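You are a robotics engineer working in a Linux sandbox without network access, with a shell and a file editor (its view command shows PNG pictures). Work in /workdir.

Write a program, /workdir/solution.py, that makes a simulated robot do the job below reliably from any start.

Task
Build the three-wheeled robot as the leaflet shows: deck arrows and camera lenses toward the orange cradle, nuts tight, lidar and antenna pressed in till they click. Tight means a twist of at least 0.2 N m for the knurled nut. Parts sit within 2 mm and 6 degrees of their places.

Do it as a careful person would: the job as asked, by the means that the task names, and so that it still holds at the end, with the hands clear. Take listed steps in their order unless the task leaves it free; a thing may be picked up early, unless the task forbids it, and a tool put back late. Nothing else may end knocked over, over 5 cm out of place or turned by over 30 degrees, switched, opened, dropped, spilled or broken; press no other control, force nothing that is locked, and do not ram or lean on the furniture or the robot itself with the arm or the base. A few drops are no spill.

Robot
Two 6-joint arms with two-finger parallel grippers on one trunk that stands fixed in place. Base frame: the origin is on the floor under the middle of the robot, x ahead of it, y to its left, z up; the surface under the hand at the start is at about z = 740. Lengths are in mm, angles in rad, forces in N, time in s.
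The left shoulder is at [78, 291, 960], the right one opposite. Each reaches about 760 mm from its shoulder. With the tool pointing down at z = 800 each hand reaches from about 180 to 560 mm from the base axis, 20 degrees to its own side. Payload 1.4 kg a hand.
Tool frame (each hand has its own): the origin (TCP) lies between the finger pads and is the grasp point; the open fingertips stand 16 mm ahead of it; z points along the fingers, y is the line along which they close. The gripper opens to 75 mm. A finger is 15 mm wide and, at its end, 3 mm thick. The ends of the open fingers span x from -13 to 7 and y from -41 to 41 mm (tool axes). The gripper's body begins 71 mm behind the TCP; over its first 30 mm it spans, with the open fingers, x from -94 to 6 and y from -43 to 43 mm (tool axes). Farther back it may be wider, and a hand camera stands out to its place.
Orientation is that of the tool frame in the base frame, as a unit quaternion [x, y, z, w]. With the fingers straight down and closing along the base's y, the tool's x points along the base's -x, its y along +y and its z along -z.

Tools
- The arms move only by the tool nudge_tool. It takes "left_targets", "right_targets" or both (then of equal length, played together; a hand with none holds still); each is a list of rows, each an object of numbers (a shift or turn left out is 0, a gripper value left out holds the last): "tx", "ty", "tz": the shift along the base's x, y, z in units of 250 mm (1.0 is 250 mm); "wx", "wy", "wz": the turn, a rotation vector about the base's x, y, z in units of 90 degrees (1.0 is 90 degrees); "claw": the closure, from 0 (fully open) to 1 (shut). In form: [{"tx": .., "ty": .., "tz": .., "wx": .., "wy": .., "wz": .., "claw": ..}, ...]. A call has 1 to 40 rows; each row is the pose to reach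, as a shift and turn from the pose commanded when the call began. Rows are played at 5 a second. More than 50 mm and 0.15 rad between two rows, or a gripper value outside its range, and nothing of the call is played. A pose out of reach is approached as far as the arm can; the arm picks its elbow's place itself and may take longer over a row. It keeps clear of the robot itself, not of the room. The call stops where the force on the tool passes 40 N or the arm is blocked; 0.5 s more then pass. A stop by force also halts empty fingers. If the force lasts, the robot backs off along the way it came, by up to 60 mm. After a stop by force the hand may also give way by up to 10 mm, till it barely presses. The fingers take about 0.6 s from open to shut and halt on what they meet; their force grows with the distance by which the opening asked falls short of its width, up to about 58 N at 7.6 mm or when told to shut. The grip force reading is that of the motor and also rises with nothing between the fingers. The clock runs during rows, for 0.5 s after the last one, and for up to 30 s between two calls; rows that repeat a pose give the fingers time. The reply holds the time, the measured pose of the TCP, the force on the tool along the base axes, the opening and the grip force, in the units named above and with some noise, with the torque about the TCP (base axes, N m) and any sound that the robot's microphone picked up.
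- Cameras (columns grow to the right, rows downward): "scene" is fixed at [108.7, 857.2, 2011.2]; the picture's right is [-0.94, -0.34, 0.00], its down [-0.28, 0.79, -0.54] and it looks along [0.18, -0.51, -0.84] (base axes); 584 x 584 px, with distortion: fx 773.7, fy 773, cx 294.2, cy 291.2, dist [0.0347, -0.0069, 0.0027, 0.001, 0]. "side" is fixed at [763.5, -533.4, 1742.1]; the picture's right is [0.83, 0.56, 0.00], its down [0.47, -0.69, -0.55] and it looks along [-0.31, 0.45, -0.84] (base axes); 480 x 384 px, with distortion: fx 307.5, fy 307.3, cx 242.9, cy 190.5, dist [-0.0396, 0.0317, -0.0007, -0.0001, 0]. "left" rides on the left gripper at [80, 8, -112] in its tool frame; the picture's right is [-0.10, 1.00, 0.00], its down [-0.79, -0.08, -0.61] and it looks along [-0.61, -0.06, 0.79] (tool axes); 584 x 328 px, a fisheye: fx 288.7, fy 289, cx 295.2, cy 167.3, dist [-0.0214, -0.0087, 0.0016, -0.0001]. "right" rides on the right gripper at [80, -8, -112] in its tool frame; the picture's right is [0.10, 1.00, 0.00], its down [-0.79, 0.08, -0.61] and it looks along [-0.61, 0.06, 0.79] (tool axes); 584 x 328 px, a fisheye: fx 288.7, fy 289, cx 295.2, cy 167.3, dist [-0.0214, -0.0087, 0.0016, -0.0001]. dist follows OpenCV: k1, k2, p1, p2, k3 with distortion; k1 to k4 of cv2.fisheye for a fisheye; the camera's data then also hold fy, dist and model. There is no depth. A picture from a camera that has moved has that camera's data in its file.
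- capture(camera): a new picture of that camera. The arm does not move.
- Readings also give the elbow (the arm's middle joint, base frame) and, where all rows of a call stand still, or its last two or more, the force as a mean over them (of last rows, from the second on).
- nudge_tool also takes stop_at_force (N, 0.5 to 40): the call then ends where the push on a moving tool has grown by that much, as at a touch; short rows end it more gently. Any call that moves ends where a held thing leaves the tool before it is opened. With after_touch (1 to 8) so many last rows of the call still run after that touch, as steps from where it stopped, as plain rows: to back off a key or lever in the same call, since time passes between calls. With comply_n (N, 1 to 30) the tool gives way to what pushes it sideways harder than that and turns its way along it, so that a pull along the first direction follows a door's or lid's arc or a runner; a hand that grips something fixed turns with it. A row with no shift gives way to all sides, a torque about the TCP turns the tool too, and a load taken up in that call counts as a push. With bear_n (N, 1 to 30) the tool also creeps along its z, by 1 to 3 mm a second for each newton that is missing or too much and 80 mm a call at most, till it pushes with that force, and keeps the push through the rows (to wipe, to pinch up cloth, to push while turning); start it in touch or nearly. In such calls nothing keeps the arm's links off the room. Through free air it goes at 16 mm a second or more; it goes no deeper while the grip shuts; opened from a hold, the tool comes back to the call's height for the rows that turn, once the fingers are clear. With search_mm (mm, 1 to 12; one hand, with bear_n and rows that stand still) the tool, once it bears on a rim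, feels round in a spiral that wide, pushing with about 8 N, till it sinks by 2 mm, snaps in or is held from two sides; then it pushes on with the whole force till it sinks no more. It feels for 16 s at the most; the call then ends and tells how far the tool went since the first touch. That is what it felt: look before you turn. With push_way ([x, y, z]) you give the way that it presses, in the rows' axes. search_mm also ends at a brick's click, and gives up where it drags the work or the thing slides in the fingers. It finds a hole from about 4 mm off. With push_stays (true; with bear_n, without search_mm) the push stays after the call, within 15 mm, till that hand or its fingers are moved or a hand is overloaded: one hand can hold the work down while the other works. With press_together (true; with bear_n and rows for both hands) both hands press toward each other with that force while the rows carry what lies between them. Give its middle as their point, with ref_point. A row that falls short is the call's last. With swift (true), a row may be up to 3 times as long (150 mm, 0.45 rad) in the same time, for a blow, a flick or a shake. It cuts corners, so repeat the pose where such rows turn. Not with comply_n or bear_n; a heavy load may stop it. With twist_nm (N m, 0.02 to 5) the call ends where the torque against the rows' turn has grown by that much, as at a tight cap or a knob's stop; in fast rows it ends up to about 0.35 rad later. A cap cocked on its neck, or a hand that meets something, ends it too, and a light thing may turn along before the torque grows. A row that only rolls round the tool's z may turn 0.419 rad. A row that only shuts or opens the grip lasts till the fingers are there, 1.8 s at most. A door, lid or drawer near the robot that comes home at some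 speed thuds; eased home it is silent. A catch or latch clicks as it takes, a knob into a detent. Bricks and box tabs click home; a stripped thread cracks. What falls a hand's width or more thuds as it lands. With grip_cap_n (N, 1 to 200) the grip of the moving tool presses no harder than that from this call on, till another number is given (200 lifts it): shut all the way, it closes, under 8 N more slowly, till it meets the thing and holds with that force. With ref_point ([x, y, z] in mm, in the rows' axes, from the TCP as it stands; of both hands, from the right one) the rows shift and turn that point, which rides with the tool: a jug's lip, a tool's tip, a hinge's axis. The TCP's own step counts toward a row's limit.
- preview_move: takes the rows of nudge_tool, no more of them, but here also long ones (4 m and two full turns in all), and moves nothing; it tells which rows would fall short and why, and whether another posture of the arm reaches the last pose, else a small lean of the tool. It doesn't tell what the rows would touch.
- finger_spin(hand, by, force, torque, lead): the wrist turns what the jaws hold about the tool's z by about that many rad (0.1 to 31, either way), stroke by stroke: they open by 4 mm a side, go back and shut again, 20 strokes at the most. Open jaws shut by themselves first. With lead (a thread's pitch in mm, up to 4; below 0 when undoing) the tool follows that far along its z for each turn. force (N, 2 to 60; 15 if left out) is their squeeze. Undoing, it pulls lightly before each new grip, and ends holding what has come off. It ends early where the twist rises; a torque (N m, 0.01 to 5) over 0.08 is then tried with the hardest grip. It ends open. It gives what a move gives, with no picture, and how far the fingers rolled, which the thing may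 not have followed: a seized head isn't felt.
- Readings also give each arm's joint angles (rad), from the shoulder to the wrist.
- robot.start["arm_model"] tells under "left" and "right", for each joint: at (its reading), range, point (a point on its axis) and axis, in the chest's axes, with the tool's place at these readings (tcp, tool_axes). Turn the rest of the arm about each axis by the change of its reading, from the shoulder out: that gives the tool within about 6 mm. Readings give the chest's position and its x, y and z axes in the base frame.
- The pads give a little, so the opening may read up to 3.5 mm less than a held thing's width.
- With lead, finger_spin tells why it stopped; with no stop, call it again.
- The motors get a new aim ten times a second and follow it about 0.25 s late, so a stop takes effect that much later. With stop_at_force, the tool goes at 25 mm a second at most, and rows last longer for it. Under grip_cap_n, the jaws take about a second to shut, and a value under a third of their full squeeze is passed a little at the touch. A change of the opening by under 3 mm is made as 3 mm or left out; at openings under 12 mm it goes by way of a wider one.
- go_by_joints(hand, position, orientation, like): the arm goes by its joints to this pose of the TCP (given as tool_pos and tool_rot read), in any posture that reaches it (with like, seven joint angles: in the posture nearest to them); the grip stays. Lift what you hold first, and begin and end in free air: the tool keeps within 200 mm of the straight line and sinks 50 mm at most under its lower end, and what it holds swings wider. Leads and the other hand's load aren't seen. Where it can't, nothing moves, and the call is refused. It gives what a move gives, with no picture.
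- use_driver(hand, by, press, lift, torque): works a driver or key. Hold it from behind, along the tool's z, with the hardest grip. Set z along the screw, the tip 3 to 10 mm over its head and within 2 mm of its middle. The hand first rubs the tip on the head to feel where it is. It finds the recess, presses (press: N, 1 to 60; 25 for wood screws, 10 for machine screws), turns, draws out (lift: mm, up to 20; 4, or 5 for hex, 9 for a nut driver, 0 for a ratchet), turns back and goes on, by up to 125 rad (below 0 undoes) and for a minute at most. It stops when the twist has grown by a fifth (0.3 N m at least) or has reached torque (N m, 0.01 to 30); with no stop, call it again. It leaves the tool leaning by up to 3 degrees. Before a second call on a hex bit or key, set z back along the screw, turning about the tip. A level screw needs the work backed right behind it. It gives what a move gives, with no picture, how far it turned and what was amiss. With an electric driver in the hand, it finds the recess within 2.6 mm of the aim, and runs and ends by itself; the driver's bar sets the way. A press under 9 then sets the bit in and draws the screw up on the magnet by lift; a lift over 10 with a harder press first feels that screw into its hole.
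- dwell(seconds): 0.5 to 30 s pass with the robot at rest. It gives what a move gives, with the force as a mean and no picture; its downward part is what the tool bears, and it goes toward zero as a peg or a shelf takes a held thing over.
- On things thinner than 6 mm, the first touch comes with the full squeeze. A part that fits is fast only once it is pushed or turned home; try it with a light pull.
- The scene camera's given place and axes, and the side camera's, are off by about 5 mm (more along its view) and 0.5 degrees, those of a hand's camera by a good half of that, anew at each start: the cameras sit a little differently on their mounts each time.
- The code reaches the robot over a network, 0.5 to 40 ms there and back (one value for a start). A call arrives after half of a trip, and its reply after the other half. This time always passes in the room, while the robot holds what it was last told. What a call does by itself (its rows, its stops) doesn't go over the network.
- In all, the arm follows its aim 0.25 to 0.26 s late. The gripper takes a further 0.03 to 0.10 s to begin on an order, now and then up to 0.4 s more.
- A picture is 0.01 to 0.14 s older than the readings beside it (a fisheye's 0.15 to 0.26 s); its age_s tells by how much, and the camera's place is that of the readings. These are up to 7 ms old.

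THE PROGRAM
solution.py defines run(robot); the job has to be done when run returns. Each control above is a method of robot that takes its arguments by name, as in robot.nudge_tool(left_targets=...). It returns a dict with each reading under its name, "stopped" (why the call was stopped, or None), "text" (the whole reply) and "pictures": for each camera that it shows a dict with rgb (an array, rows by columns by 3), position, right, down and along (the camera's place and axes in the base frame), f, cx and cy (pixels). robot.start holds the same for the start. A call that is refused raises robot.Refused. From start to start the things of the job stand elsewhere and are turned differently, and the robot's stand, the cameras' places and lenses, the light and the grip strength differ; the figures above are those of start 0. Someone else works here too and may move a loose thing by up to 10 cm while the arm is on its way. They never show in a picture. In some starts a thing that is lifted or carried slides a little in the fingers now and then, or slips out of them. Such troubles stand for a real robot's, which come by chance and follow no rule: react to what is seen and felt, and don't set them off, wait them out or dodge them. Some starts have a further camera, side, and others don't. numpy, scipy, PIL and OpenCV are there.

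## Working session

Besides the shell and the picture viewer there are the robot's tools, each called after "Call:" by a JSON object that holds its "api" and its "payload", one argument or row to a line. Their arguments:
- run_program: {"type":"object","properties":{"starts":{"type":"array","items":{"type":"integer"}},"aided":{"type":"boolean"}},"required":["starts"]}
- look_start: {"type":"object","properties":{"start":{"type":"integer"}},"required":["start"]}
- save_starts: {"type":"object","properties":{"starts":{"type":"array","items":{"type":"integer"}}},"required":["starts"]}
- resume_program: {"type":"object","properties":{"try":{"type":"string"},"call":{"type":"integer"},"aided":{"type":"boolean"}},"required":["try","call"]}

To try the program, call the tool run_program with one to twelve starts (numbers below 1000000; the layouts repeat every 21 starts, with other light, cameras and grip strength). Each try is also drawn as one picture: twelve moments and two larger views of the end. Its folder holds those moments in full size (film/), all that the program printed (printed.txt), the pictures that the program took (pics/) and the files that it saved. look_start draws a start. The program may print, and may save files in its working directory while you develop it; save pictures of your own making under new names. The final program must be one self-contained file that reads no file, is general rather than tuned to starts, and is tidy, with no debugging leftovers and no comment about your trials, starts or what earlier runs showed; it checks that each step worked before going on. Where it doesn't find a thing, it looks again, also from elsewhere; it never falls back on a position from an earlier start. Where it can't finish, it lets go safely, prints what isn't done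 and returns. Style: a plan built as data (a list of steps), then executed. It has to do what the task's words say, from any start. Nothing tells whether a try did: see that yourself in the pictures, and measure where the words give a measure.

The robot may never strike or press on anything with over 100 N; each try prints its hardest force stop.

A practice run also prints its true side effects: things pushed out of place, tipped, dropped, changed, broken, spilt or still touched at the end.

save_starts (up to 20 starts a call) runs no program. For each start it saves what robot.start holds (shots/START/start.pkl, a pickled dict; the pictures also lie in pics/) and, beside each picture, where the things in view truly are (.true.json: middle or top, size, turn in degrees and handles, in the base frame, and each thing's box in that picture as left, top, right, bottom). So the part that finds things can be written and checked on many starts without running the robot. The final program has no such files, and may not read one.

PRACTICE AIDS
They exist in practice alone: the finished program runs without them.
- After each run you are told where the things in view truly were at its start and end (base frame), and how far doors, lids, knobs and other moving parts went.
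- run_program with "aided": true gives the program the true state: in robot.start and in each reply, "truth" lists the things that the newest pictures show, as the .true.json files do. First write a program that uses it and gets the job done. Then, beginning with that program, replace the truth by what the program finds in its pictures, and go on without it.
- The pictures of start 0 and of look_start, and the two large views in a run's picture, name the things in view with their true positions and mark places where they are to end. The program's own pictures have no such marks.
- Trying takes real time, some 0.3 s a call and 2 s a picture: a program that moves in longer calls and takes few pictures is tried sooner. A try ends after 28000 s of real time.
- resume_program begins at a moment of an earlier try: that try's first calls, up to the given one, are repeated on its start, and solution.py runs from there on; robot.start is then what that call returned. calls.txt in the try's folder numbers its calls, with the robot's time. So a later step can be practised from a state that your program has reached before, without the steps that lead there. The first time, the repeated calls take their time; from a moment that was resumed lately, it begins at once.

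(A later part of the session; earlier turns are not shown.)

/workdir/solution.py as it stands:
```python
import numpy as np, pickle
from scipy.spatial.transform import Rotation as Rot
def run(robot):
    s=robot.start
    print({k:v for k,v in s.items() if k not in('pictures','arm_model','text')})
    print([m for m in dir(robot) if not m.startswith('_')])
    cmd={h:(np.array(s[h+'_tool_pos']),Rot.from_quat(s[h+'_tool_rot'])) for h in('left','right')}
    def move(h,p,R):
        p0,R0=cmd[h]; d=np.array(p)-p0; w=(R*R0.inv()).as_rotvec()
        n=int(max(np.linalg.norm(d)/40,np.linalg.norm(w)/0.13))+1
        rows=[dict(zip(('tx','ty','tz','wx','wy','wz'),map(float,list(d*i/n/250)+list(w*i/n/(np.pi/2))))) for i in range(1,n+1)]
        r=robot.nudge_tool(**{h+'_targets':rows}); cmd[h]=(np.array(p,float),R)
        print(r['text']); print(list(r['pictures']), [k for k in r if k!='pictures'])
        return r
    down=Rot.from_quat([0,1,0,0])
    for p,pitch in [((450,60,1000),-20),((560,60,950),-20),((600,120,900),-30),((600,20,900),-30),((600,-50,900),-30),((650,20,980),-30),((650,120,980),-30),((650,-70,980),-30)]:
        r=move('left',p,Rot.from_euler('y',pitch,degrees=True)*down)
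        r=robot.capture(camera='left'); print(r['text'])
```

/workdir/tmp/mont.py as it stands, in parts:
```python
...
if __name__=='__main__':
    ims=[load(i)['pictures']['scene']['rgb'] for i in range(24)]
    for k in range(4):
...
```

View /workdir/tmp/a.png

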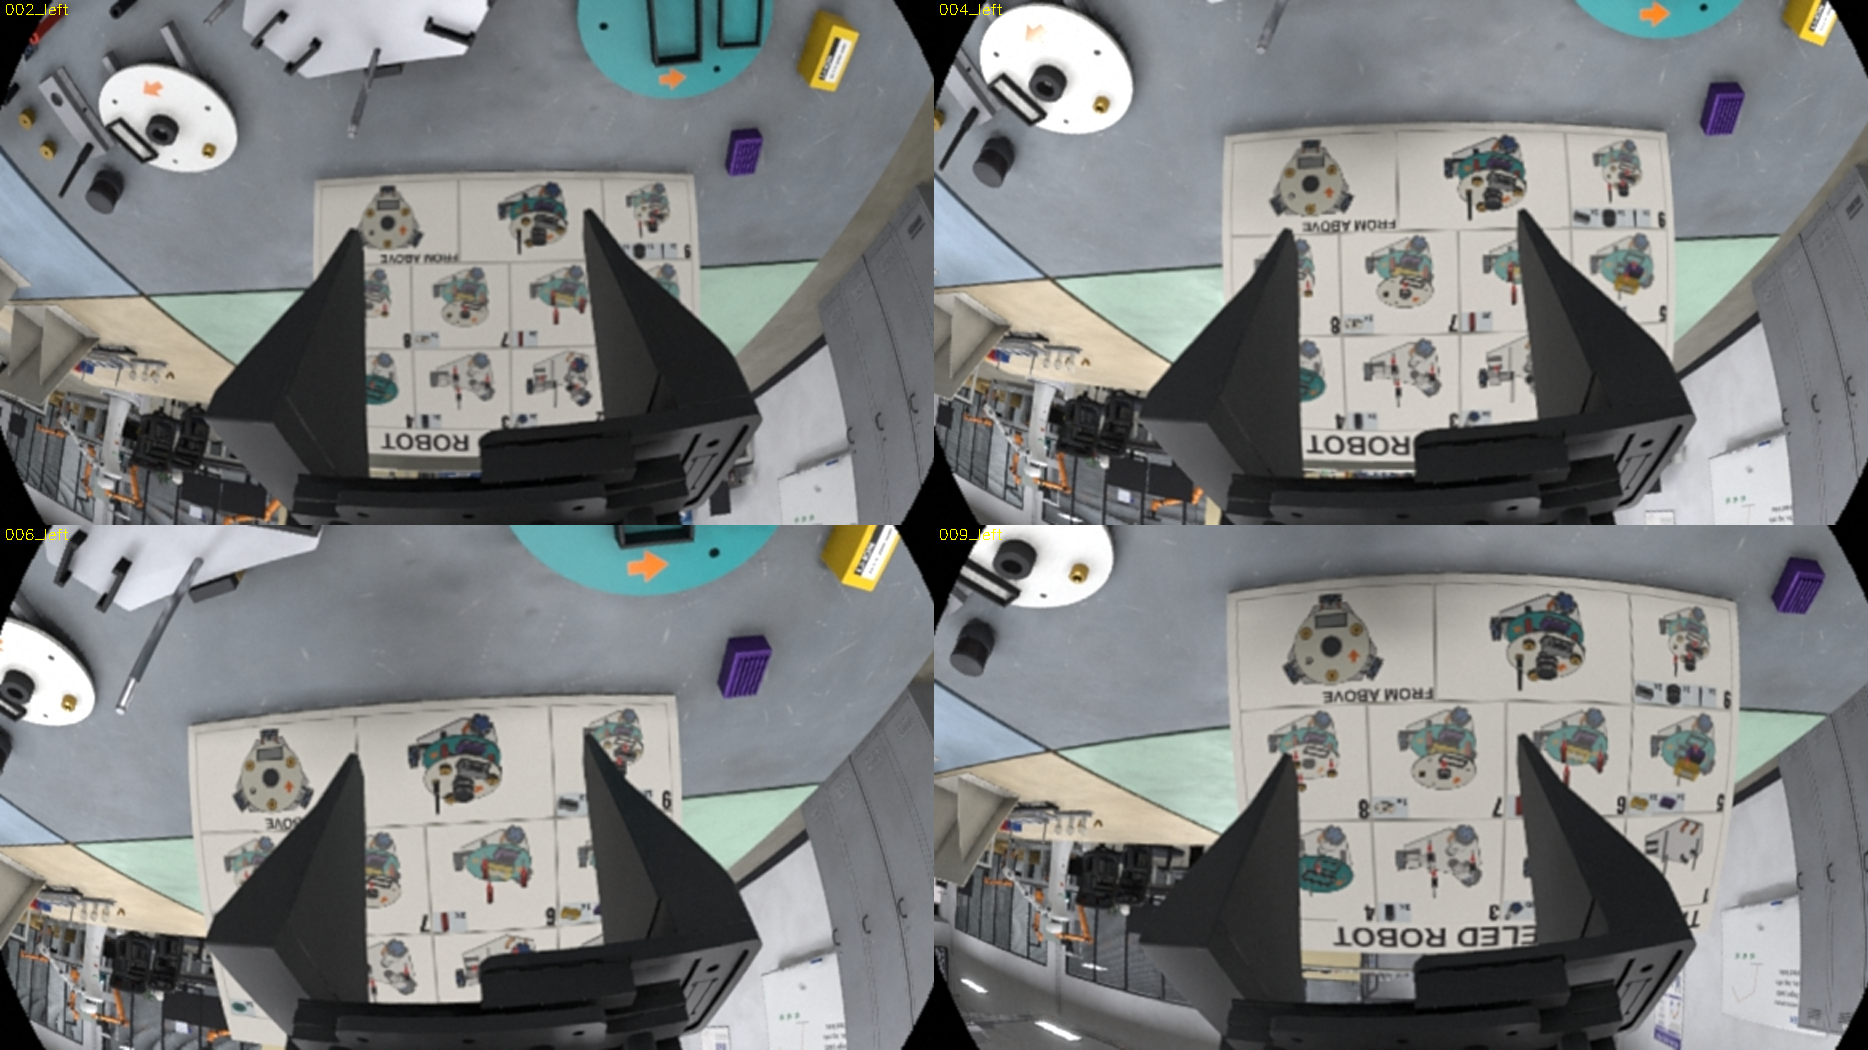

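```bash
cd /workdir; mkdir -p dev; cat > dev/base.py <<'E'
import pickle,json,glob,numpy as np,cv2
from scipy.spatial.transform import Rotation as Rot
def load(i): return pickle.load(open(f'/workdir/shots/{i}/start.pkl','rb'))
def things(i):
    out={}
    for f in glob.glob(f'/workdir/shots/{i}/pics/*.true.json'):
        for t in json.load(open(f))['things']:
            out[(t['name'],tuple(t['centre']))]=t
    return list(out.values())
def loadpic(path):
    d=json.load(open(path[:-4]+'.json')); d['rgb']=cv2.imread(path)[...,::-1].copy(); return d
def camT(p):
    R=np.array([p['right'],p['down'],p['along']],float).T
    u,_,v=np.linalg.svd(R); T=np.eye(4); T[:3,:3]=u@v; T[:3,3]=p['position']; return T
def proj(p,X,T=None):
    if T is None: T=camT(p)
    c=(np.asarray(X,float)-T[:3,3])@T[:3,:3]
    k=p['dist']
    if p['model']=='fisheye':
        r=np.hypot(c[...,0],c[...,1])+1e-9; th=np.arctan2(r,c[...,2]); t2=th*th
        d=th*(1+t2*(k[0]+t2*(k[1]+t2*(k[2]+t2*k[3]))))/r
        x,y=c[...,0]*d,c[...,1]*d
    else:
        x,y=c[...,0]/c[...,2],c[...,1]/c[...,2]; r2=x*x+y*y
        g=1+r2*(k[0]+r2*(k[1]+r2*k[4]))
        x,y=x*g+2*k[2]*x*y+k[3]*(r2+2*x*x), y*g+k[2]*(r2+2*y*y)+2*k[3]*x*y
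    return np.stack([x*p['f']+p['cx'],y*p['fy']+p['cy']],-1)
def ortho(p,z,x0,x1,y0,y1,s=1.0,T=None):
    xs=np.arange(x1,x0,-1/s); ys=np.arange(y1,y0,-1/s)
    X,Y=np.meshgrid(xs,ys,indexing='ij')
    uv=proj(p,np.stack([X,Y,np.full_like(X,z)],-1),T).astype(np.float32)
    return cv2.remap(p['rgb'],uv[...,0],uv[...,1],cv2.INTER_CUBIC)
def save(path,rgb): cv2.imwrite(path,np.ascontiguousarray(rgb[...,::-1]))
E
cat > tmp/o.py <<'E'
import sys; sys.path.insert(0,'dev')
from base import *
ims=[]
for i in (9,20,7,12,15,18):
    d=load(i); im=ortho(d['pictures']['scene'],765,150,850,-700,700,0.65).copy()
    for x in range(200,850,100):
        for y in range(-600,700,100): cv2.circle(im,(int((700-y)*.65),int((850-x)*.65)),1,(255,0,0),-1)
    for b in (300,-300): cv2.circle(im,(int((700-b)*.65),int((850-60)*.65)),int(513*.65),(0,255,0),1)
    cv2.putText(im,str(i),(5,20),0,.7,(255,255,0),2); ims.append(im)
save('tmp/a.png',np.vstack([np.hstack(ims[k:k+2]) for k in (0,2,4)]))
E
python3 tmp/o.py
```

```text
(no output)
```

View /workdir/tmp/a.png

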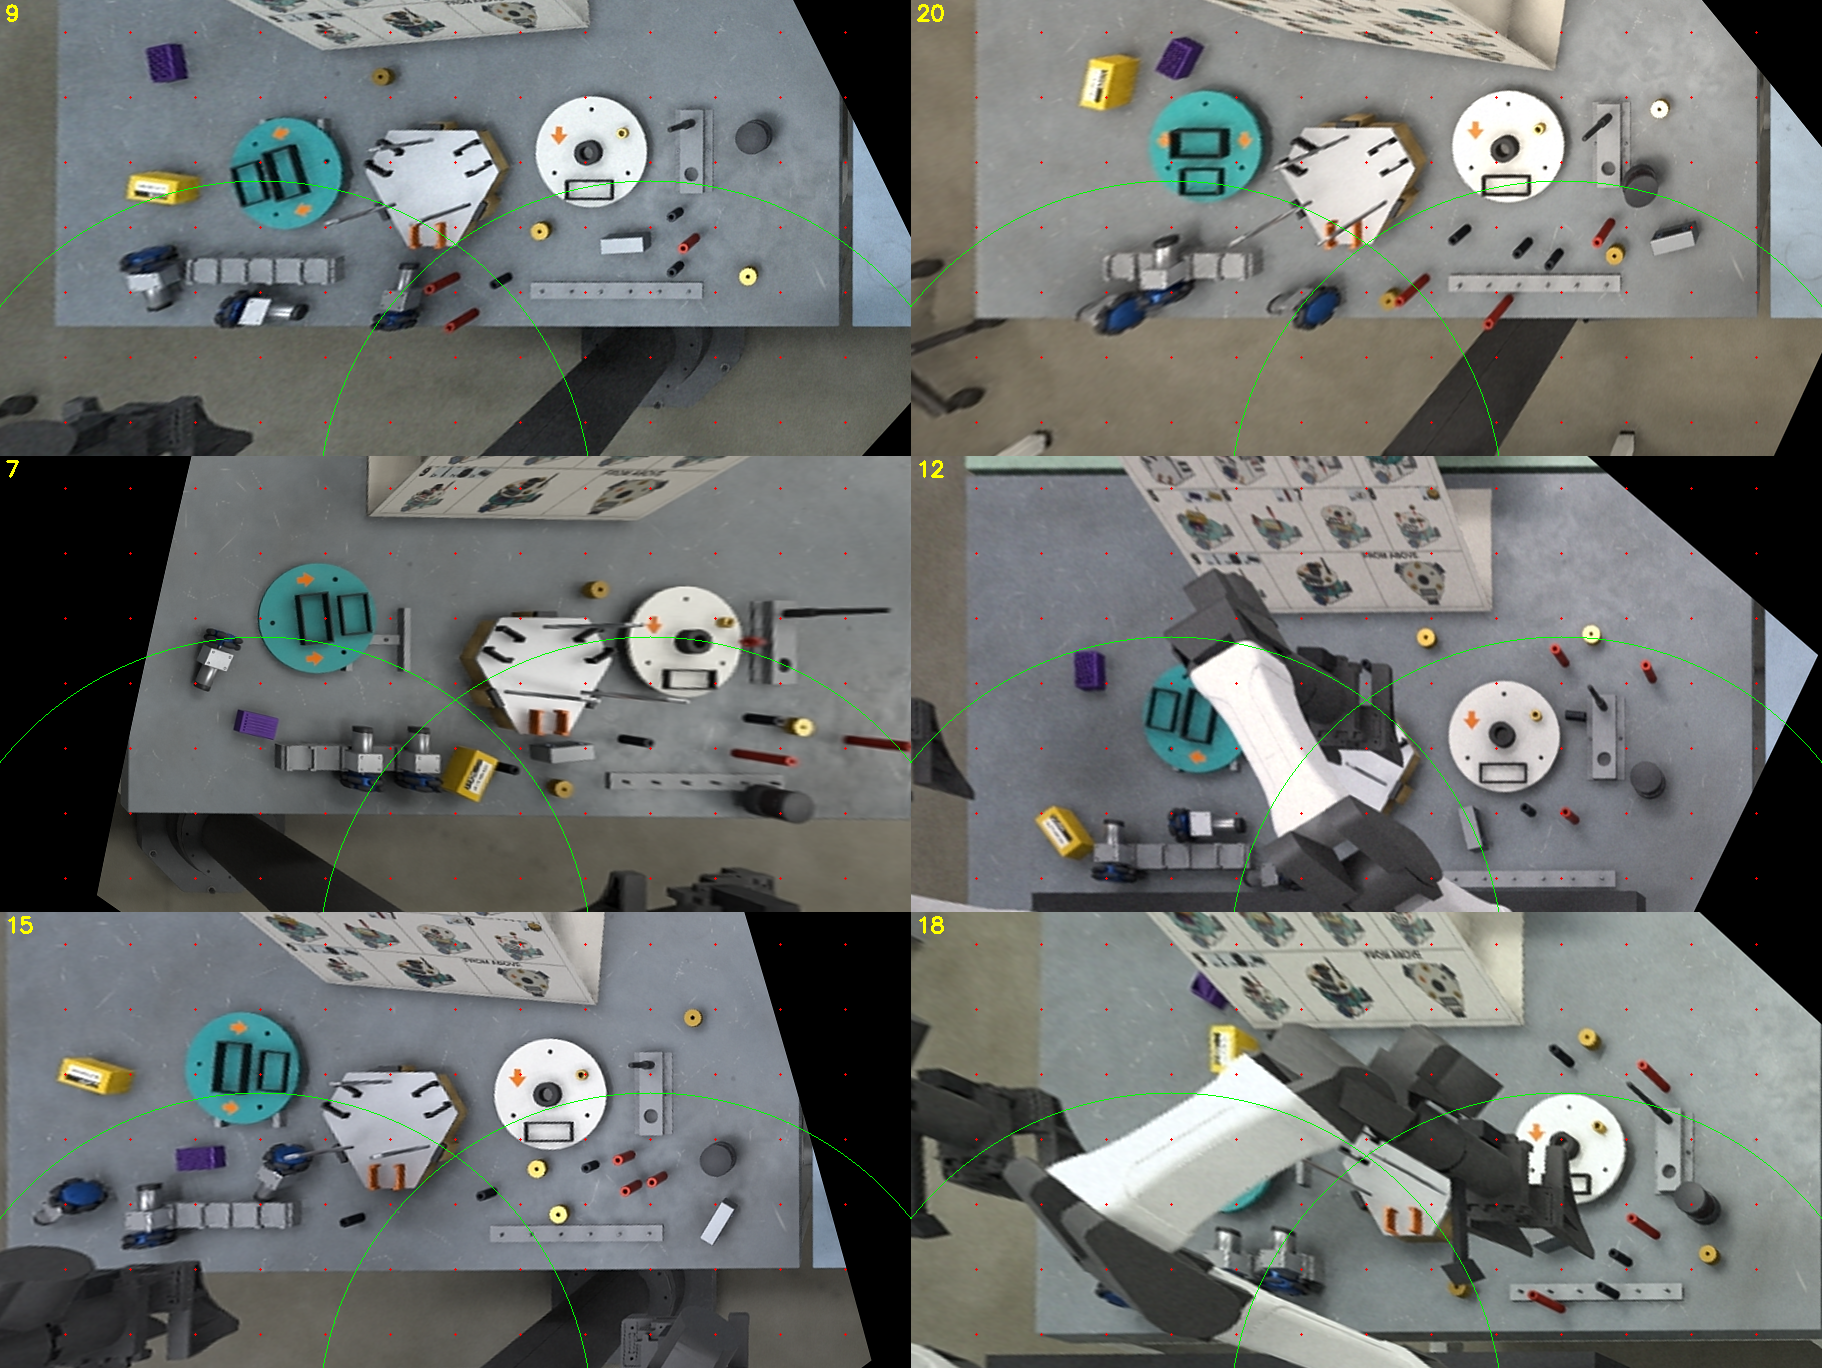

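```bash
cd /workdir; cat > tmp/k.py <<'E'
import sys; sys.path.insert(0,'dev')
from base import *
np.set_printoptions(precision=2,suppress=True,linewidth=150)
def fk(m,q):
    R=np.eye(3);t=np.zeros(3);pts=[];axs=[]
    for i in range(7):
        a=np.array(m['axis'][i]);p=np.array(m['point'][i])
        pts.append(R@p+t);axs.append(R@a)
        if not a.any(): continue
        r=Rot.from_rotvec(a/np.linalg.norm(a)*(q[i]-m['at'][i])).as_matrix()
        t=R@(p-r@p)+t; R=R@r
    return R@m['tcp']+t+[0,0,960],R@np.array(m['tool_axes']).T,np.array(pts),np.array(axs)
for i in (0,3,12):
  d=load(i)
  for h in('left','right'):
    m=d['arm_model'][h]
    p,R,pts,axs=fk(m,[0,0,0,0,0,np.pi/2,0])
    print(i,h,p,'\n',R.T.ravel(),'\n',pts.ravel(),'\n',axs.ravel())
m=load(0)['arm_model']['left']
import re
t=open('runs/004_start0/printed.txt').read()
P=[eval(x) for x in re.findall(r'\nleft_tool_pos: (.*)',t)];Q=[eval(x) for x in re.findall(r'\nleft_joint angles: (.*)',t)];RR=[eval(x) for x in re.findall(r'\nleft_tool_rot: (.*)',t)]
for p,q,r in zip(P,Q,RR):
    a,R,_,_=fk(m,q); print(a-p,np.degrees((Rot.from_matrix(R)*Rot.from_quat(r).inv()).as_rotvec()))
E
python3 tmp/k.py; grep -o "'truth'.*" runs/004_start0/printed.txt | wc; cat runs/004_start0/pics/009_left.json; python3 -c "import cv2,scipy,numpy;print(cv2.__version__,scipy.__version__,numpy.__version__)"; python3 -c "import matplotlib" ; python3 -c "import numba"; python3 -c "import mujoco"; which gcc g++
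```

```text
0 left [  64.03  300.02 1709.43] 
 [ 1.  0. -0. -0.  1.  0.  0. -0.  1.] 
 [ 60.   300.   -40.9   80.04 299.98   0.    80.04 299.98   0.    80.   299.98 264.03  20.02 299.93 509.05 -19.43 300.   583.07  20.05 300.02 618.35] 
 [ 0.  0. -1. -0.  1.  0.  0.  0.  0. -0.  1. -0. -0.  1.  0. -1. -0.  0. -0.  0. -1.]
0 right [  63.97 -300.02 1709.34] 
 [ 1. -0.  0.  0.  1. -0. -0.  0.  1.] 
 [  60.   -300.    -40.9    80.02 -299.92    0.     80.02 -299.92    0.     79.98 -299.94  264.01   19.97 -299.95  509.01  -19.59 -300.01  583.04
   19.98 -300.02  618.32] 
 [ 0.  0.  1. -0.  1.  0.  0.  0.  0. -0.  1. -0. -0.  1. -0.  1.  0. -0. -0.  0.  1.]
3 left [  63.9   300.01 1709.24] 
 [ 1. -0.  0.  0.  1.  0. -0. -0.  1.] 
 [ 60.   300.   -40.9   80.01 299.93  -0.    80.01 299.93  -0.    80.   300.05 263.97  19.96 300.02 508.98 -19.48 300.02 583.    19.91 300.01 618.28] 
 [ 0.  0. -1. -0.  1.  0.  0.  0.  0. -0.  1.  0. -0.  1. -0. -1.  0. -0.  0.  0. -1.]
3 right [  64.07 -300.06 1709.31] 
 [ 1.  0. -0. -0.  1.  0.  0. -0.  1.] 
 [  60.   -300.    -40.9    79.99 -299.99    0.     79.99 -299.99    0.     80.   -300.02  263.99   19.99 -299.96  508.99  -19.48 -300.04  583.02
   20.03 -299.97  618.29] 
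 [ 0.  0.  1. -0.  1.  0.  0.  0.  0. -0.  1.  0. -0.  1. -0.  1.  0. -0.  0. -0.  1.]
12 left [  63.94  299.98 1709.3 ] 
 [ 1. -0.  0. -0.  1. -0. -0.  0.  1.] 
 [ 60.   300.   -40.9   80.05 299.96   0.    80.05 299.96   0.    79.98 300.03 264.03  20.01 299.95 509.03 -19.55 299.93 583.    19.97 299.97 618.34] 
 [ 0.  0. -1.  0.  1.  0.  0.  0.  0.  0.  1. -0.  0.  1. -0. -1. -0. -0.  0. -0. -1.]
12 right [  64.02 -300.01 1709.27] 
 [ 1. -0. -0.  0.  1. -0.  0.  0.  1.] 
 [  60.   -300.    -40.9    80.02 -299.98    0.     80.02 -299.98    0.     80.   -300.    264.04   20.07 -299.93  509.02  -19.42 -300.    583.
   20.05 -299.97  618.32] 
 [ 0.  0.  1.  0.  1.  0.  0.  0.  0.  0.  1. -0.  0.  1.  0.  1. -0. -0.  0.  0.  1.]
[ 0.26 -0.02 -0.33] [-0.02  0.01  0.06]
[-0.42 -0.19 -0.41] [ 0.04  0.11 -0.19]
[ 0.51  0.09 -0.24] [ 0.04 -0.06 -0.01]
[-0.    0.    0.08] [-0.04 -0.02 -0.05]
[0.37 0.14 0.22] [-0.07 -0.05 -0.05]
[-0.53 -0.13  0.1 ] [ 0.05 -0.    0.05]
[0.18 0.29 0.18] [-0.02  0.02 -0.1 ]
[0.28 0.51 0.78] [-0.02 -0.15  0.04]
      9     297    2354
{"position": [421.8, 29.6, 986.3], "right": [0.1152, 0.9932, 0.0194], "down": [0.348, -0.0586, 0.9357], "along": [0.9304, -0.1011, -0.3524], "f": 288.7, "cx": 295.2, "cy": 167.3, "fy": 289.0, "dist": [-0.0214, -0.0087, 0.0016, -0.0001], "model": "fisheye", "age_s": 0.164}4.12.0 1.16.1 2.3.5Traceback (most recent call last):
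  File "<string>", line 1, in <module>
    import matplotlib
ModuleNotFoundError: No module named 'matplotlib'
Traceback (most recent call last):
  File "<string>", line 1, in <module>
    import numba
ModuleNotFoundError: No module named 'numba'
which: no gcc in (/usr/local/sbin:/usr/local/bin:/usr/sbin:/usr/bin:/sbin:/bin)
which: no g++ in (/usr/local/sbin:/usr/local/bin:/usr/sbin:/usr/bin:/sbin:/bin)
```

```bash
cd /workdir; mkdir -p src; cat > dev/explore_lib.py <<'E'
import numpy as np, pickle
from scipy.spatial.transform import Rotation as Rot
np.set_printoptions(precision=2,suppress=True,linewidth=200)
def Rx(a): c,s=np.cos(a),np.sin(a); return np.array([[1,0,0],[0,c,-s],[0,s,c]])
def Ry(a): c,s=np.cos(a),np.sin(a); return np.array([[c,0,s],[0,1,0],[-s,0,c]])
def Rz(a): c,s=np.cos(a),np.sin(a); return np.array([[c,-s,0],[s,c,0],[0,0,1]])
def pose(R=np.eye(3),p=(0,0,0)):
    T=np.eye(4); T[:3,:3]=R; T[:3,3]=p; return T
def inv(T): return pose(T[:3,:3].T,-T[:3,:3].T@T[:3,3])
def logR(R): return Rot.from_matrix(R).as_rotvec()
def expR(w): return Rot.from_rotvec(w).as_matrix()
SIDE={'left':-1,'right':1}
LO=np.array([-2.5,-1.535,0.035,-1.535,-1.535,-2.059]); HI=np.array([2.5,2.059,3.054,1.535,1.535,2.059])
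def base(h): return np.array([60.,-300.*SIDE[h],960.])
def fk(h,q):
    R=Rz(q[0]); p=base(h)+R@[20,0,0]
    p=p+R@Ry(q[1])@[0,0,264]; p=p+R@Ry(q[1]+q[2])@[-60,0,245]
    R=R@Ry(q[1]+q[2]+q[3]); p=p+R@[0,0,74]; R=R@Rx(q[4])@Rz(q[5])
    return pose(R,p+R@[44,0,166.3])
def ik(h,T):
    R=T[:3,:3]; W=T[:3,3]-R@[44,0,166.3]-base(h)
    a=np.arctan2(W[1],W[0]); M=Rz(-a)@R
    b=-np.arcsin(M[1,2]); pitch=np.arctan2(M[0,2],M[2,2])%(2*np.pi); c=np.arctan2(M[1,0],M[1,1])
    x=np.hypot(W[0],W[1])-20-74*np.sin(pitch); z=W[2]-74*np.cos(pitch)
    L1,L2=264,np.hypot(60,245); cs=(x*x+z*z-L1*L1-L2*L2)/(2*L1*L2)
    if abs(cs)>1: return None
    e=np.arccos(cs); q1=np.arctan2(x,z)-np.arctan2(L2*np.sin(e),L1+L2*np.cos(e)); q2=e+np.arctan2(60,245)
    q=np.array([a,q1,q2,pitch-q1-q2,b,c])
    return q if (q>LO+.02).all() and (q<HI-.02).all() else None
def joints(h,r):
    q=np.array(r[h+'_joint angles']); s=SIDE[h]
    return np.array([s*q[0],q[1],q[3],q[4],s*(q[5]-np.pi/2),s*q[6]])
def readT(h,r): return pose(Rot.from_quat(r[h+'_tool_rot']).as_matrix(),r[h+'_tool_pos'])
def toolR(az,tilt,roll=0,side=0):
    return Rz(np.radians(az))@Ry(np.pi-np.radians(tilt))@Rx(np.radians(side))@Rz(np.radians(roll))
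class X:
    def __init__(s,robot):
        s.robot=robot; s.r=robot.start; s.cmd={h:readT(h,s.r) for h in SIDE}; s.log=[]; s.n=0
    def T(s,h): return readT(h,s.r)
    def rows(s,h,Ts,claw=None,**kw):
        T0=s.cmd[h]; rows=[]
        for T in Ts:
            d=(T[:3,3]-T0[:3,3])/250; w=logR(T[:3,:3]@T0[:3,:3].T)/(np.pi/2)
            row=dict(zip(('tx','ty','tz','wx','wy','wz'),map(float,[*d,*w])))
            if claw is not None: row['claw']=claw
            rows.append(row)
        r=s.r=s.robot.nudge_tool(**{h+'_targets':rows},**kw); s.cmd[h]=Ts[-1]
        extra={k:v for k,v in r.items() if not any(k.startswith(p) for p in('left_','right_','chest','text','pictures','truth','left joints','right joints')) and k!='t' and v is not None}
        if extra: print('  !',extra)
        if r['stopped'] or any('out of reach' in k for k in r): s.cmd[h]=s.T(h)
        s.log.append(dict(kind='move',h=h,cmd=Ts[-1],r={k:v for k,v in r.items() if k!='pictures'}))
        return r
    def line(s,h,T,step=40,claw=None,hold=1,**kw):
        T0=s.cmd[h]; d=T[:3,3]-T0[:3,3]; w=logR(T[:3,:3]@T0[:3,:3].T)
        n=int(max(np.linalg.norm(d)/step,np.linalg.norm(w)/0.13))+1
        return s.rows(h,[pose(expR(w*i/n)@T0[:3,:3],T0[:3,3]+d*i/n) for i in range(1,n+1)]+[T]*hold,claw,**kw)
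    def go(s,h,T,claw=None,zmin=None):
        q0=ik(h,s.cmd[h]); q1=ik(h,T)
        if q1 is None: print('unreachable',T[:3,3]); return None
        if q0 is None: q0=joints(h,s.r)
        n=2
        while True:
            Ts=[fk(h,q0+(q1-q0)*i/n) for i in range(n+1)]
            if max(np.linalg.norm(a[:3,3]-b[:3,3])/42 for a,b in zip(Ts,Ts[1:]))<1 and max(np.linalg.norm(logR(a[:3,:3]@b[:3,:3].T))/.13 for a,b in zip(Ts,Ts[1:]))<1: break
            n+=1
        return s.rows(h,Ts[1:]+[T,T],claw)
    def cap(s,c,tag=''):
        r=s.robot.capture(camera=c); s.n+=1
        s.log.append(dict(kind='pic',cam=c,tag=tag,pic=r['pictures'][c],r={k:v for k,v in s.r.items() if k!='pictures'},truth=r.get('truth')))
        return r
    def view(s,h,target,dist,tilt,roll=0,side=0,ang=20,zmin=0,tag=''):
        az=np.degrees(np.arctan2(*(np.array(target)-base(h))[1::-1]))
        R=toolR(az,tilt,roll,side); d=R@Ry(-np.radians(ang))@[0,0,1]
        while True:
            p=np.array(target)-d*dist-R@[80,-8*SIDE[h],-112]
            if p[2]>=zmin: break
            dist+=5
        if s.go(h,pose(R,p)) is None: return
        print('view',s.n,tag,h,dist,s.T(h)[:3,3]-p,np.degrees(logR(s.T(h)[:3,:3]@R.T)),s.r[h+'_force'])
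        return s.cap(h,tag)
    def dump(s): pickle.dump(s.log,open('log.pkl','wb'))
E
cat > tmp/e1.py <<'E'
def run(robot):
    x=X(robot)
    x.go('right',pose(toolR(-30,0),(274,-450,1000)))
    x.go('left',pose(toolR(-20,0),(330,250,1000)))
    for y in (150,20,-100):
        for (X_,Z) in ((690,900),(650,800)):
            x.view('left',(X_,y,Z),230,50 if Z>850 else 25,ang=22,zmin=880,tag='leaflet')
    x.go('left',pose(toolR(-30,0),(380,100,1000)))
    for tilt,roll,side in [(0,0,0),(-15,0,0),(20,0,0),(35,0,0),(0,60,0),(0,-60,0),(0,100,0),(0,-100,0),(10,0,30),(10,0,-30)]:
        r=x.view('left',(380,30,790),200,tilt,roll,side,zmin=910,tag='chassis')
        if r: print([t['name'] for t in r['truth']])
    x.cap('scene'); x.cap('side')
    x.go('left',pose(toolR(0,0),(380,300,1000)))
    for tg,nm in [((452,271,760),'ldeck'),((282,250,760),'drive'),((272,478,760),'batt'),((527,445,755),'comp')]:
        for tilt,roll in [(0,0),(25,0),(0,90),(0,-90)]:
            x.view('left',tg,150,tilt,roll,zmin=830,tag=nm)
        x.line('left',pose(x.cmd['left'][:3,:3],x.cmd['left'][:3,3]+[0,0,60]))
    x.go('left',pose(toolR(20,0),(280,450,1000)))
    for tg,nm in [((420,-205,760),'udeck'),((420,-360,780),'antenna'),((360,-430,760),'lidar'),((276,-156,755),'cam'),((574,-84,750),'nut'),((300,-280,760),'spacer')]:
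        for tilt,roll in [(0,0),(25,0),(0,90),(0,-90)]:
            r=x.view('right',tg,150,tilt,roll,zmin=880 if nm in('antenna','lidar','udeck') else 830,tag=nm)
        if r: print(r['truth'])
    x.dump()
E
cat dev/explore_lib.py tmp/e1.py > solution.py
```

```text
(no output)
```

Call:
{"api": "run_program", "payload": {
  "starts": [12],
  "aided": true
}}

```text
start 12: the program ran to its end; ended at 185 s after 106 calls; force stops 0; side effects: none; picture: runs/005_start12/film.png
truly, at the start (base frame, mm): drive unit middle [241.0, 390.0, 771.0], turned 180.0 degrees; drive unit middle [282.0, 250.0, 761.0], turned 93.0 degrees; drive unit middle [203.0, 150.0, 761.0], turned -86.0 degrees; short spacer middle [528.0, 3.0, 755.0], turned 99.0 degrees; short spacer middle [455.0, -314.0, 747.0], turned 174.0 degrees; short spacer middle [305.0, -242.0, 755.0], turned 117.0 degrees; long spacer middle [293.0, -310.0, 765.0], turned -78.0 degrees; long spacer middle [540.0, -296.0, 765.0], turned -65.0 degrees; long spacer middle [515.0, -433.0, 765.0], turned 70.0 degrees; lower deck middle [452.0, 271.0, 760.0], turned 169.0 degrees; upper deck middle [420.0, -205.0, 761.0], turned -90.0 degrees; robot battery middle [272.0, 478.0, 755.0], turned -144.0 degrees; robot computer middle [527.0, 445.0, 751.0], turned -178.0 degrees; stereo camera middle [276.0, -156.0, 754.0], turned 14.0 degrees; knurled nut middle [240.0, -33.0, 748.0], turned 3.0 degrees; knurled nut middle [574.0, -84.0, 748.0], turned 116.0 degrees
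truly, at the end (base frame, mm): drive unit middle [241.0, 390.0, 771.0], turned 180.0 degrees; drive unit middle [282.0, 250.0, 761.0], turned 93.0 degrees; drive unit middle [203.0, 150.0, 761.0], turned -86.0 degrees; short spacer middle [528.0, 3.0, 755.0], turned 99.0 degrees; short spacer middle [455.0, -314.0, 747.0], turned 174.0 degrees; short spacer middle [305.0, -242.0, 755.0], turned 117.0 degrees; long spacer middle [293.0, -310.0, 765.0], turned -78.0 degrees; long spacer middle [540.0, -296.0, 765.0], turned -65.0 degrees; long spacer middle [515.0, -433.0, 765.0], turned 70.0 degrees; lower deck middle [452.0, 271.0, 760.0], turned 169.0 degrees; upper deck middle [420.0, -205.0, 761.0], turned -90.0 degrees; robot battery middle [272.0, 478.0, 755.0], turned -144.0 degrees; robot computer middle [527.0, 445.0, 751.0], turned -178.0 degrees; stereo camera middle [276.0, -156.0, 754.0], turned 14.0 degrees; knurled nut middle [240.0, -33.0, 748.0], turned 3.0 degrees; knurled nut middle [574.0, -84.0, 748.0], turned 116.0 degrees
ght 195 [ 0.55 -0.77  0.51] [-0.26  0.84  0.47] [1.2, -0.2, 0.9]
view 48 spacer right 195 [-3.28 -0.5  -1.34] [-0.8  -0.2   1.07] [-4.0, 1.0, -0.8]
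view 49 spacer right 195 [ 4.88 -1.3  -0.54] [-0.48 -0.18 -1.28] [3.4, 0.6, -0.9]
[{'name': 'drive unit', 'centre': [241.0, 390.0, 771.0], 'size': [93.0, 54.0, 54.0], 'yaw': 180.0, 'tilt': 0, 'foot_top_z': [744.0, 798.0]}, {'name': 'drive unit', 'centre': [282.0, 250.0, 761.0], 'size': [93.0, 54.0, 54.0], 'yaw': 93.0, 'tilt': 12, 'foot_top_z': [725.0, 798.0]}, {'name': 'drive unit', 'centre': [203.0, 150.0, 761.0], 'size': [93.0, 54.0, 54.0], 'yaw': -86.0, 'tilt': 12, 'foot_top_z': [725.0, 798.0]}, {'name': 'short spacer', 'centre': [528.0, 3.0, 755.0], 'size': [15.0, 15.0, 30.0], 'yaw': 99.0, 'tilt': 0, 'foot_top_z': [740.0, 770.0]}, {'name': 'short spacer', 'centre': [455.0, -314.0, 747.0], 'size': [15.0, 15.0, 30.0], 'yaw': 174.0, 'tilt': 90, 'foot_top_z': [737.0, 757.0]}, {'name': 'short spacer', 'centre': [305.0, -242.0, 755.0], 'size': [15.0, 15.0, 30.0], 'yaw': 117.0, 'tilt': 0, 'foot_top_z': [740.0, 770.0]}, {'name': 'long spacer', 'centre': [293.0, -310.0, 765.0], 'size': [15.0, 15.0, 50.0], 'yaw': -78.0, 'tilt': 0, 'foot_top_z': [740.0, 790.0]}, {'name': 'long spacer', 'centre': [540.0, -296.0, 765.0], 'size': [15.0, 15.0, 50.0], 'yaw': -65.0, 'tilt': 0, 'foot_top_z': [740.0, 790.0]}, {'name': 'long spacer', 'centre': [515.0, -433.0, 765.0], 'size': [15.0, 15.0, 50.0], 'yaw': 70.0, 'tilt': 0, 'foot_top_z': [740.0, 790.0]}, {'name': 'lower deck', 'centre': [452.0, 271.0, 760.0], 'size': [172.0, 172.0, 17.0], 'yaw': 169.0, 'tilt': 0, 'foot_top_z': [752.0, 769.0]}, {'name': 'upper deck', 'centre': [420.0, -205.0, 761.0], 'size': [172.0, 172.0, 18.0], 'yaw': -90.0, 'tilt': 0, 'foot_top_z': [752.0, 770.0]}, {'name': 'robot battery', 'centre': [272.0, 478.0, 755.0], 'size': [72.0, 36.0, 30.0], 'yaw': -144.0, 'tilt': 0, 'foot_top_z': [740.0, 770.0]}, {'name': 'robot computer',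 'centre': [527.0, 445.0, 751.0], 'size': [56.0, 34.0, 22.0], 'yaw': -178.0, 'tilt': 0, 'foot_top_z': [740.0, 762.0]}, {'name': 'stereo camera', 'centre': [276.0, -156.0, 754.0], 'size': [66.0, 24.0, 28.0], 'yaw': 14.0, 'tilt': 0, 'foot_top_z': [740.0, 768.0]}, {'name': 'knurled nut', 'centre': [240.0, -33.0, 748.0], 'size': [27.0, 27.0, 17.0], 'yaw': 3.0, 'tilt': 0, 'foot_top_z': [740.0, 757.0]}, {'name': 'knurled nut', 'centre': [574.0, -84.0, 748.0], 'size': [27.0, 27.0, 17.0], 'yaw': 116.0, 'tilt': 0, 'foot_top_z': [740.0, 757.0]}]
```

```bash
cd /workdir; grep -v "^\[" runs/005_start12/printed.txt | cut -c1-150; ls runs/005_start12/ ; cat > tmp/show.py <<'E'
import sys,pickle; sys.path.insert(0,'/workdir/dev')
from base import *
# show.py run scale cols idx... (idx = n or n:x0,y0,x1,y1 ; r suffix rotates)
run,sc,cols=sys.argv[1],float(sys.argv[2]),int(sys.argv[3])
L=[e for e in pickle.load(open(glob.glob(f'/workdir/runs/{run}*/log.pkl')[0],'rb')) if e['kind']=='pic']
ims=[]
for a in sys.argv[4:]:
    rot=a.endswith('r'); a=a.rstrip('r'); n=int(a.split(':')[0]); im=L[n-1]['pic']['rgb']
    if ':' in a: x0,y0,x1,y1=map(int,a.split(':')[1].split(',')); im=im[y0:y1,x0:x1]
    if rot: im=im[::-1,::-1]
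    im=cv2.resize(np.ascontiguousarray(im),None,fx=sc,fy=sc,interpolation=cv2.INTER_CUBIC); cv2.putText(im,str(n),(4,14),0,0.5,(255,255,0),1); ims.append(im)
H=max(i.shape[0] for i in ims);W=max(i.shape[1] for i in ims); rows=(len(ims)+cols-1)//cols
m=np.zeros((rows*H,cols*W,3),np.uint8)
for k,i in enumerate(ims): m[k//cols*H:k//cols*H+i.shape[0],k%cols*W:k%cols*W+i.shape[1]]=i
save('/workdir/tmp/a.png',m)
E
python3 tmp/show.py 005 1.6 2 1r 2r 3r 4r
```

```text
view 0 leaflet left 230 [-5.74  5.3   0.93] [ 0.53  0.78 -0.59] [-3.8, 1.4, -0.3]
view 1 leaflet left 230 [2.85 4.53 8.24] [-0.22 -1.31 -0.34] [-9.0, 3.2, -2.2]
view 2 leaflet left 230 [ -1.05   0.4  -13.87] [ 0.79  2.   -0.6 ] [7.2, -2.7, 1.0]
unreachable [602.87  33.51 889.16]
unreachable [616.89 -63.06 960.37]
unreachable [605.47 -79.48 889.16]
unreachable [ 380.  100. 1000.]
view 3 chassis left 250 [ 0.77  1.56 -3.32] [ 0.04  0.11 -0.55] [-3.7, 3.7, -1.9]
unreachable [395.09   6.8  910.16]
view 4 chassis left 260 [ 0.06  2.02 -2.39] [ 0.6   1.26 -0.34] [3.8, -1.6, 0.1]
view 5 chassis left 290 [ 1.14  1.11 -1.48] [ 0.68  1.01 -0.51] [3.4, -0.7, 0.8]
view 6 chassis left 250 [1.5  5.07 3.28] [-0.09 -0.97  1.4 ] [-3.9, 5.4, -1.5]
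view 7 chassis left 250 [-1.54 -0.01  3.78] [-0.27 -1.09 -1.31] [-5.1, 3.4, -1.4]
view 8 chassis left 250 [ 1.6   4.13 -8.32] [1.61 0.95 1.38] [4.6, -3.6, 0.2]
view 9 chassis left 250 [-2.65 -0.22  3.48] [-0.15 -0.88 -1.28] [-4.0, 2.7, -1.7]
view 10 chassis left 270 [-3.72  1.11  3.54] [ 0.9  -0.36  0.18] [-7.0, 0.5, -1.1]
view 11 chassis left 280 [-2.8   0.22  3.3 ] [-1.22  0.91 -0.75] [-2.5, 6.5, -2.2]
view 14 ldeck left 195 [3.22 3.26 7.66] [ 0.44 -0.59 -0.01] [-0.3, 0.5, 1.3]
view 15 ldeck left 195 [-1.81  3.05 -6.59] [0.29 1.9  0.05] [4.3, 0.0, -0.8]
view 16 ldeck left 195 [-1.04  3.48  3.56] [ 0.2  -1.06  1.48] [-6.0, 1.2, 1.2]
view 17 ldeck left 195 [-1.26 -0.58  3.06] [ 0.46 -0.83 -1.28] [-5.2, -1.3, 0.2]
view 18 drive left 195 [-0.82  2.63 -1.64] [0.59 1.2  1.44] [3.9, -0.4, 0.3]
view 19 drive left 195 [-0.34 -0.06  0.11] [-0.28  0.76  0.03] [1.4, -0.6, 0.7]
view 20 drive left 195 [-1.27  4.02 -0.94] [ 0.16 -0.75  1.57] [-2.7, 2.1, -0.8]
view 21 drive left 195 [-3.43 -0.02 -2.04] [ 0.54 -0.3  -1.21] [-3.8, -0.2, -0.7]
view 22 batt left 195 [-6.73 -3.93  1.16] [-0.03  1.09  0.84] [-2.0, -2.2, 0.0]
view 23 batt left 195 [-1.12  0.03 -1.59] [-0.73  1.13  0.3 ] [3.1, 2.0, 1.9]
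view 24 batt left 195 [-4.03  1.23  0.26] [ 0.83 -0.39  1.31] [-3.9, -0.9, 0.0]
view 25 batt left 195 [-2.17 -3.13 -0.24] [ 0.77  0.02 -1.2 ] [-3.4, -3.7, 0.6]
unreachable [540.45 440.8  830.94]
view 26 comp left 205 [-8.68 -2.11  2.94] [-0.73  0.67  1.01] [-5.1, -1.7, 0.7]
view 27 comp left 200 [-1.2   4.15  6.96] [ 0.42 -1.17  1.24] [-8.4, -1.6, -0.9]
view 28 comp left 200 [ 1.1  -1.55  7.26] [ 0.56 -0.98 -1.24] [-6.0, -2.9, -0.6]
view 29 udeck right 250 [-9.74 -1.73  2.98] [-0.15  1.14  0.39] [-5.6, -1.5, -1.1]
view 30 udeck right 270 [-0.63 -0.8  -0.62] [-0.15  1.11  0.63] [4.3, 0.1, 0.9]
view 31 udeck right 250 [-1.93  1.54  2.68] [-0.06 -0.82  1.23] [-5.6, -1.0, -0.2]
view 32 udeck right 250 [-1.17 -2.54 -5.62] [-0.74  1.29 -1.14] [4.4, 1.1, 0.5]
view 33 antenna right 230 [-0.83  1.13  2.67] [-0.64 -0.75  1.09] [-5.3, 1.1, -1.5]
view 34 antenna right 240 [-0.33 -0.09 -0.81] [-0.02  1.28  0.51] [2.9, 1.1, 0.2]
view 35 antenna right 230 [-2.07  1.43  1.57] [-0.79 -0.67  0.86] [-5.1, 2.3, -0.4]
view 36 antenna right 230 [-1.33 -3.43 -4.23] [-0.39  1.17 -1.25] [5.1, -0.6, 0.4]
view 37 lidar right 250 [-5.73  1.77 -1.52] [-0.1   1.19  0.94] [-3.0, 2.3, -1.3]
view 38 lidar right 270 [ 0.04 -1.1   0.58] [-0.18  0.88  0.53] [2.6, -0.9, 2.0]
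view 39 lidar right 250 [-2.53  1.63  0.18] [-0.86 -0.15  1.  ] [-4.7, 2.1, -1.1]
view 40 lidar right 250 [ 0.53 -3.13 -3.32] [-0.41  0.83 -1.48] [4.8, -2.8, 0.2]
view 41 cam right 200 [3.29 2.11 6.06] [ 0.64 -0.53  0.75] [-0.2, -0.3, 1.9]
view 42 cam right 205 [ 0.54 -0.02  1.04] [-0.33  1.01  0.24] [2.3, 0.6, 0.2]
view 43 cam right 200 [-3.19 -1.89 -0.54] [-0.22 -0.66  1.03] [-4.2, -0.9, -0.5]
view 44 cam right 200 [ 4.99  1.79 -1.04] [-0.26 -0.25 -0.92] [2.6, 2.6, -0.3]
unreachable [580.01 -72.79 830.64]
view 45 nut right 210 [-6.68 -2.17  5.8 ] [-0.72  0.44  0.82] [-6.8, -2.7, 0.5]
unreachable [585.21 -90.01 830.64]
unreachable [562.79 -77.99 830.64]
view 46 spacer right 195 [ 3.6  -0.78 -3.94] [-0.81  0.08  0.97] [3.2, 0.0, -0.7]
view 47 spacer right 195 [ 0.55 -0.77  0.51] [-0.26  0.84  0.47] [1.2, -0.2, 0.9]
view 48 spacer right 195 [-3.28 -0.5  -1.34] [-0.8  -0.2   1.07] [-4.0, 1.0, -0.8]
view 49 spacer right 195 [ 4.88 -1.3  -0.54] [-0.48 -0.18 -1.28] [3.4, 0.6, -0.9]
calls.txt
film
film.png
log.pkl
pics
printed.txt
solution.py
```

View /workdir/tmp/a.png

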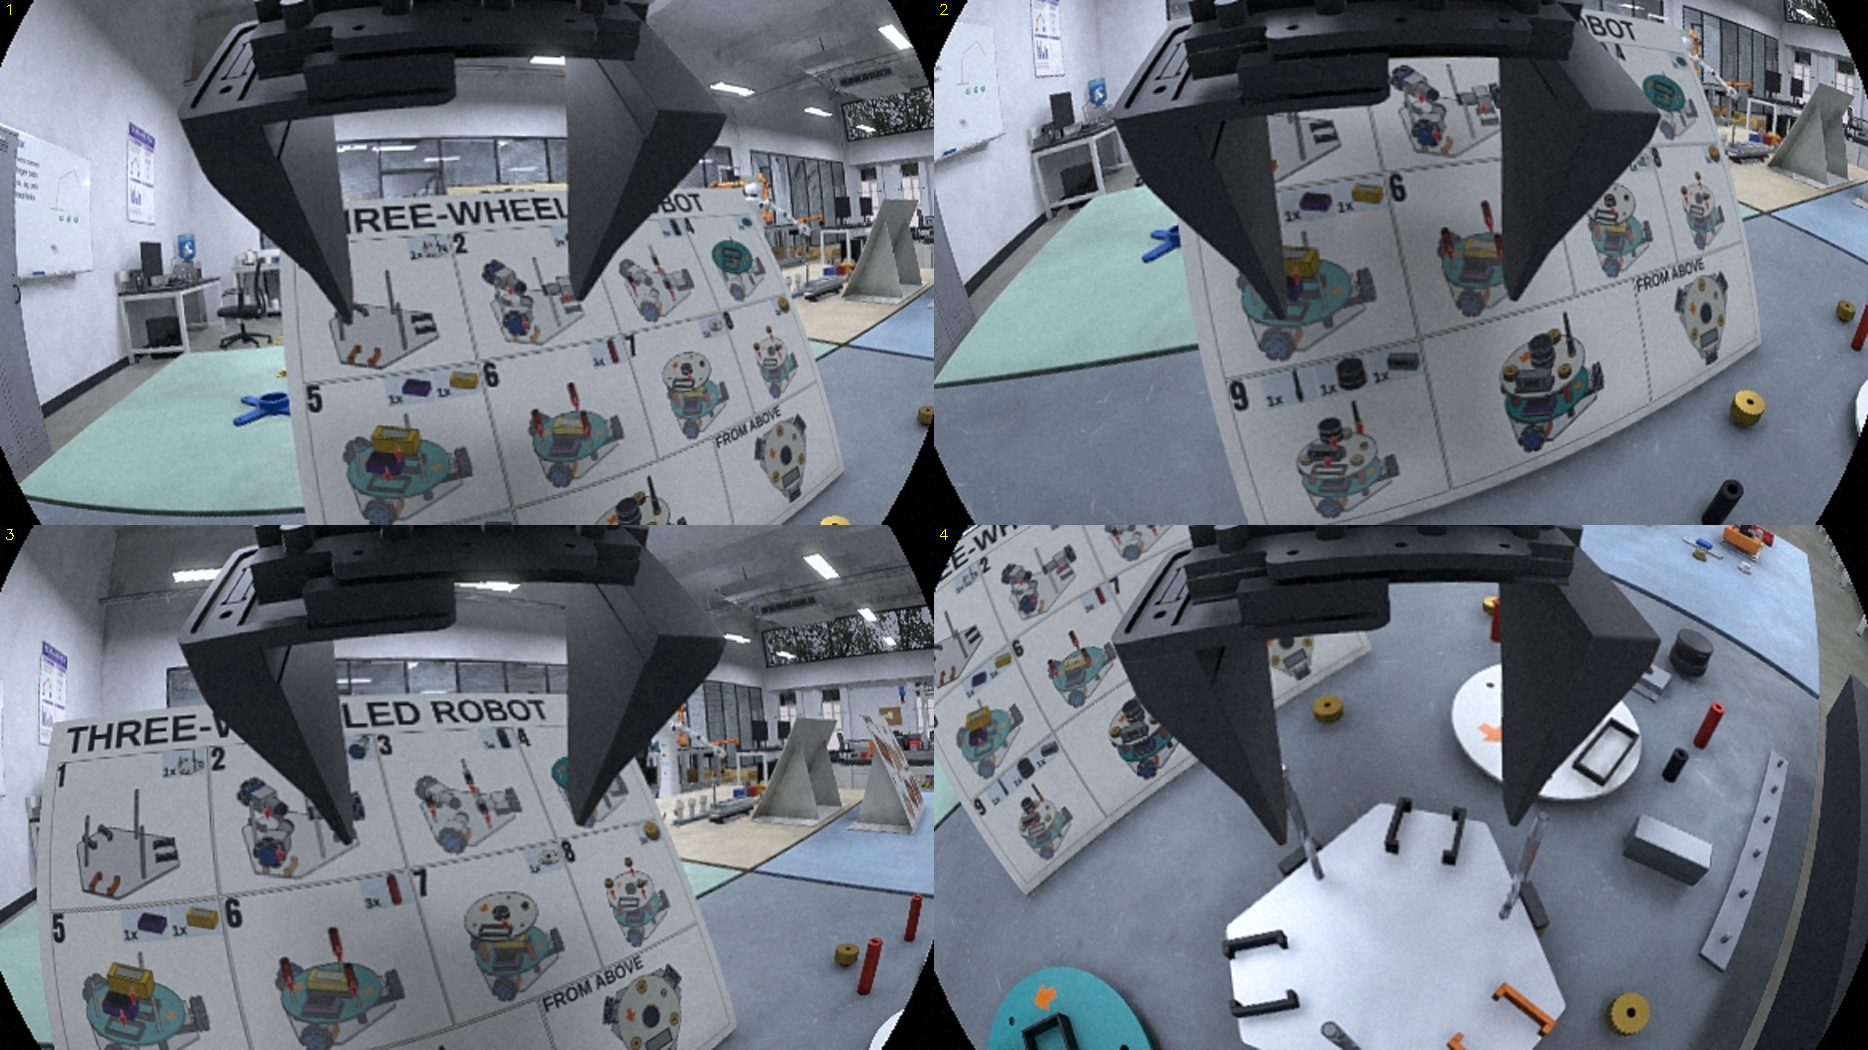

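```bash
cd /workdir; python3 tmp/show.py 005 1.6 2 5r 6r 7r 8r 10r 11r; cp tmp/a.png tmp/b.png; python3 tmp/show.py 005 1.6 2 15r 16r 19r 20r 21r 22r
```

```text
(no output)
```

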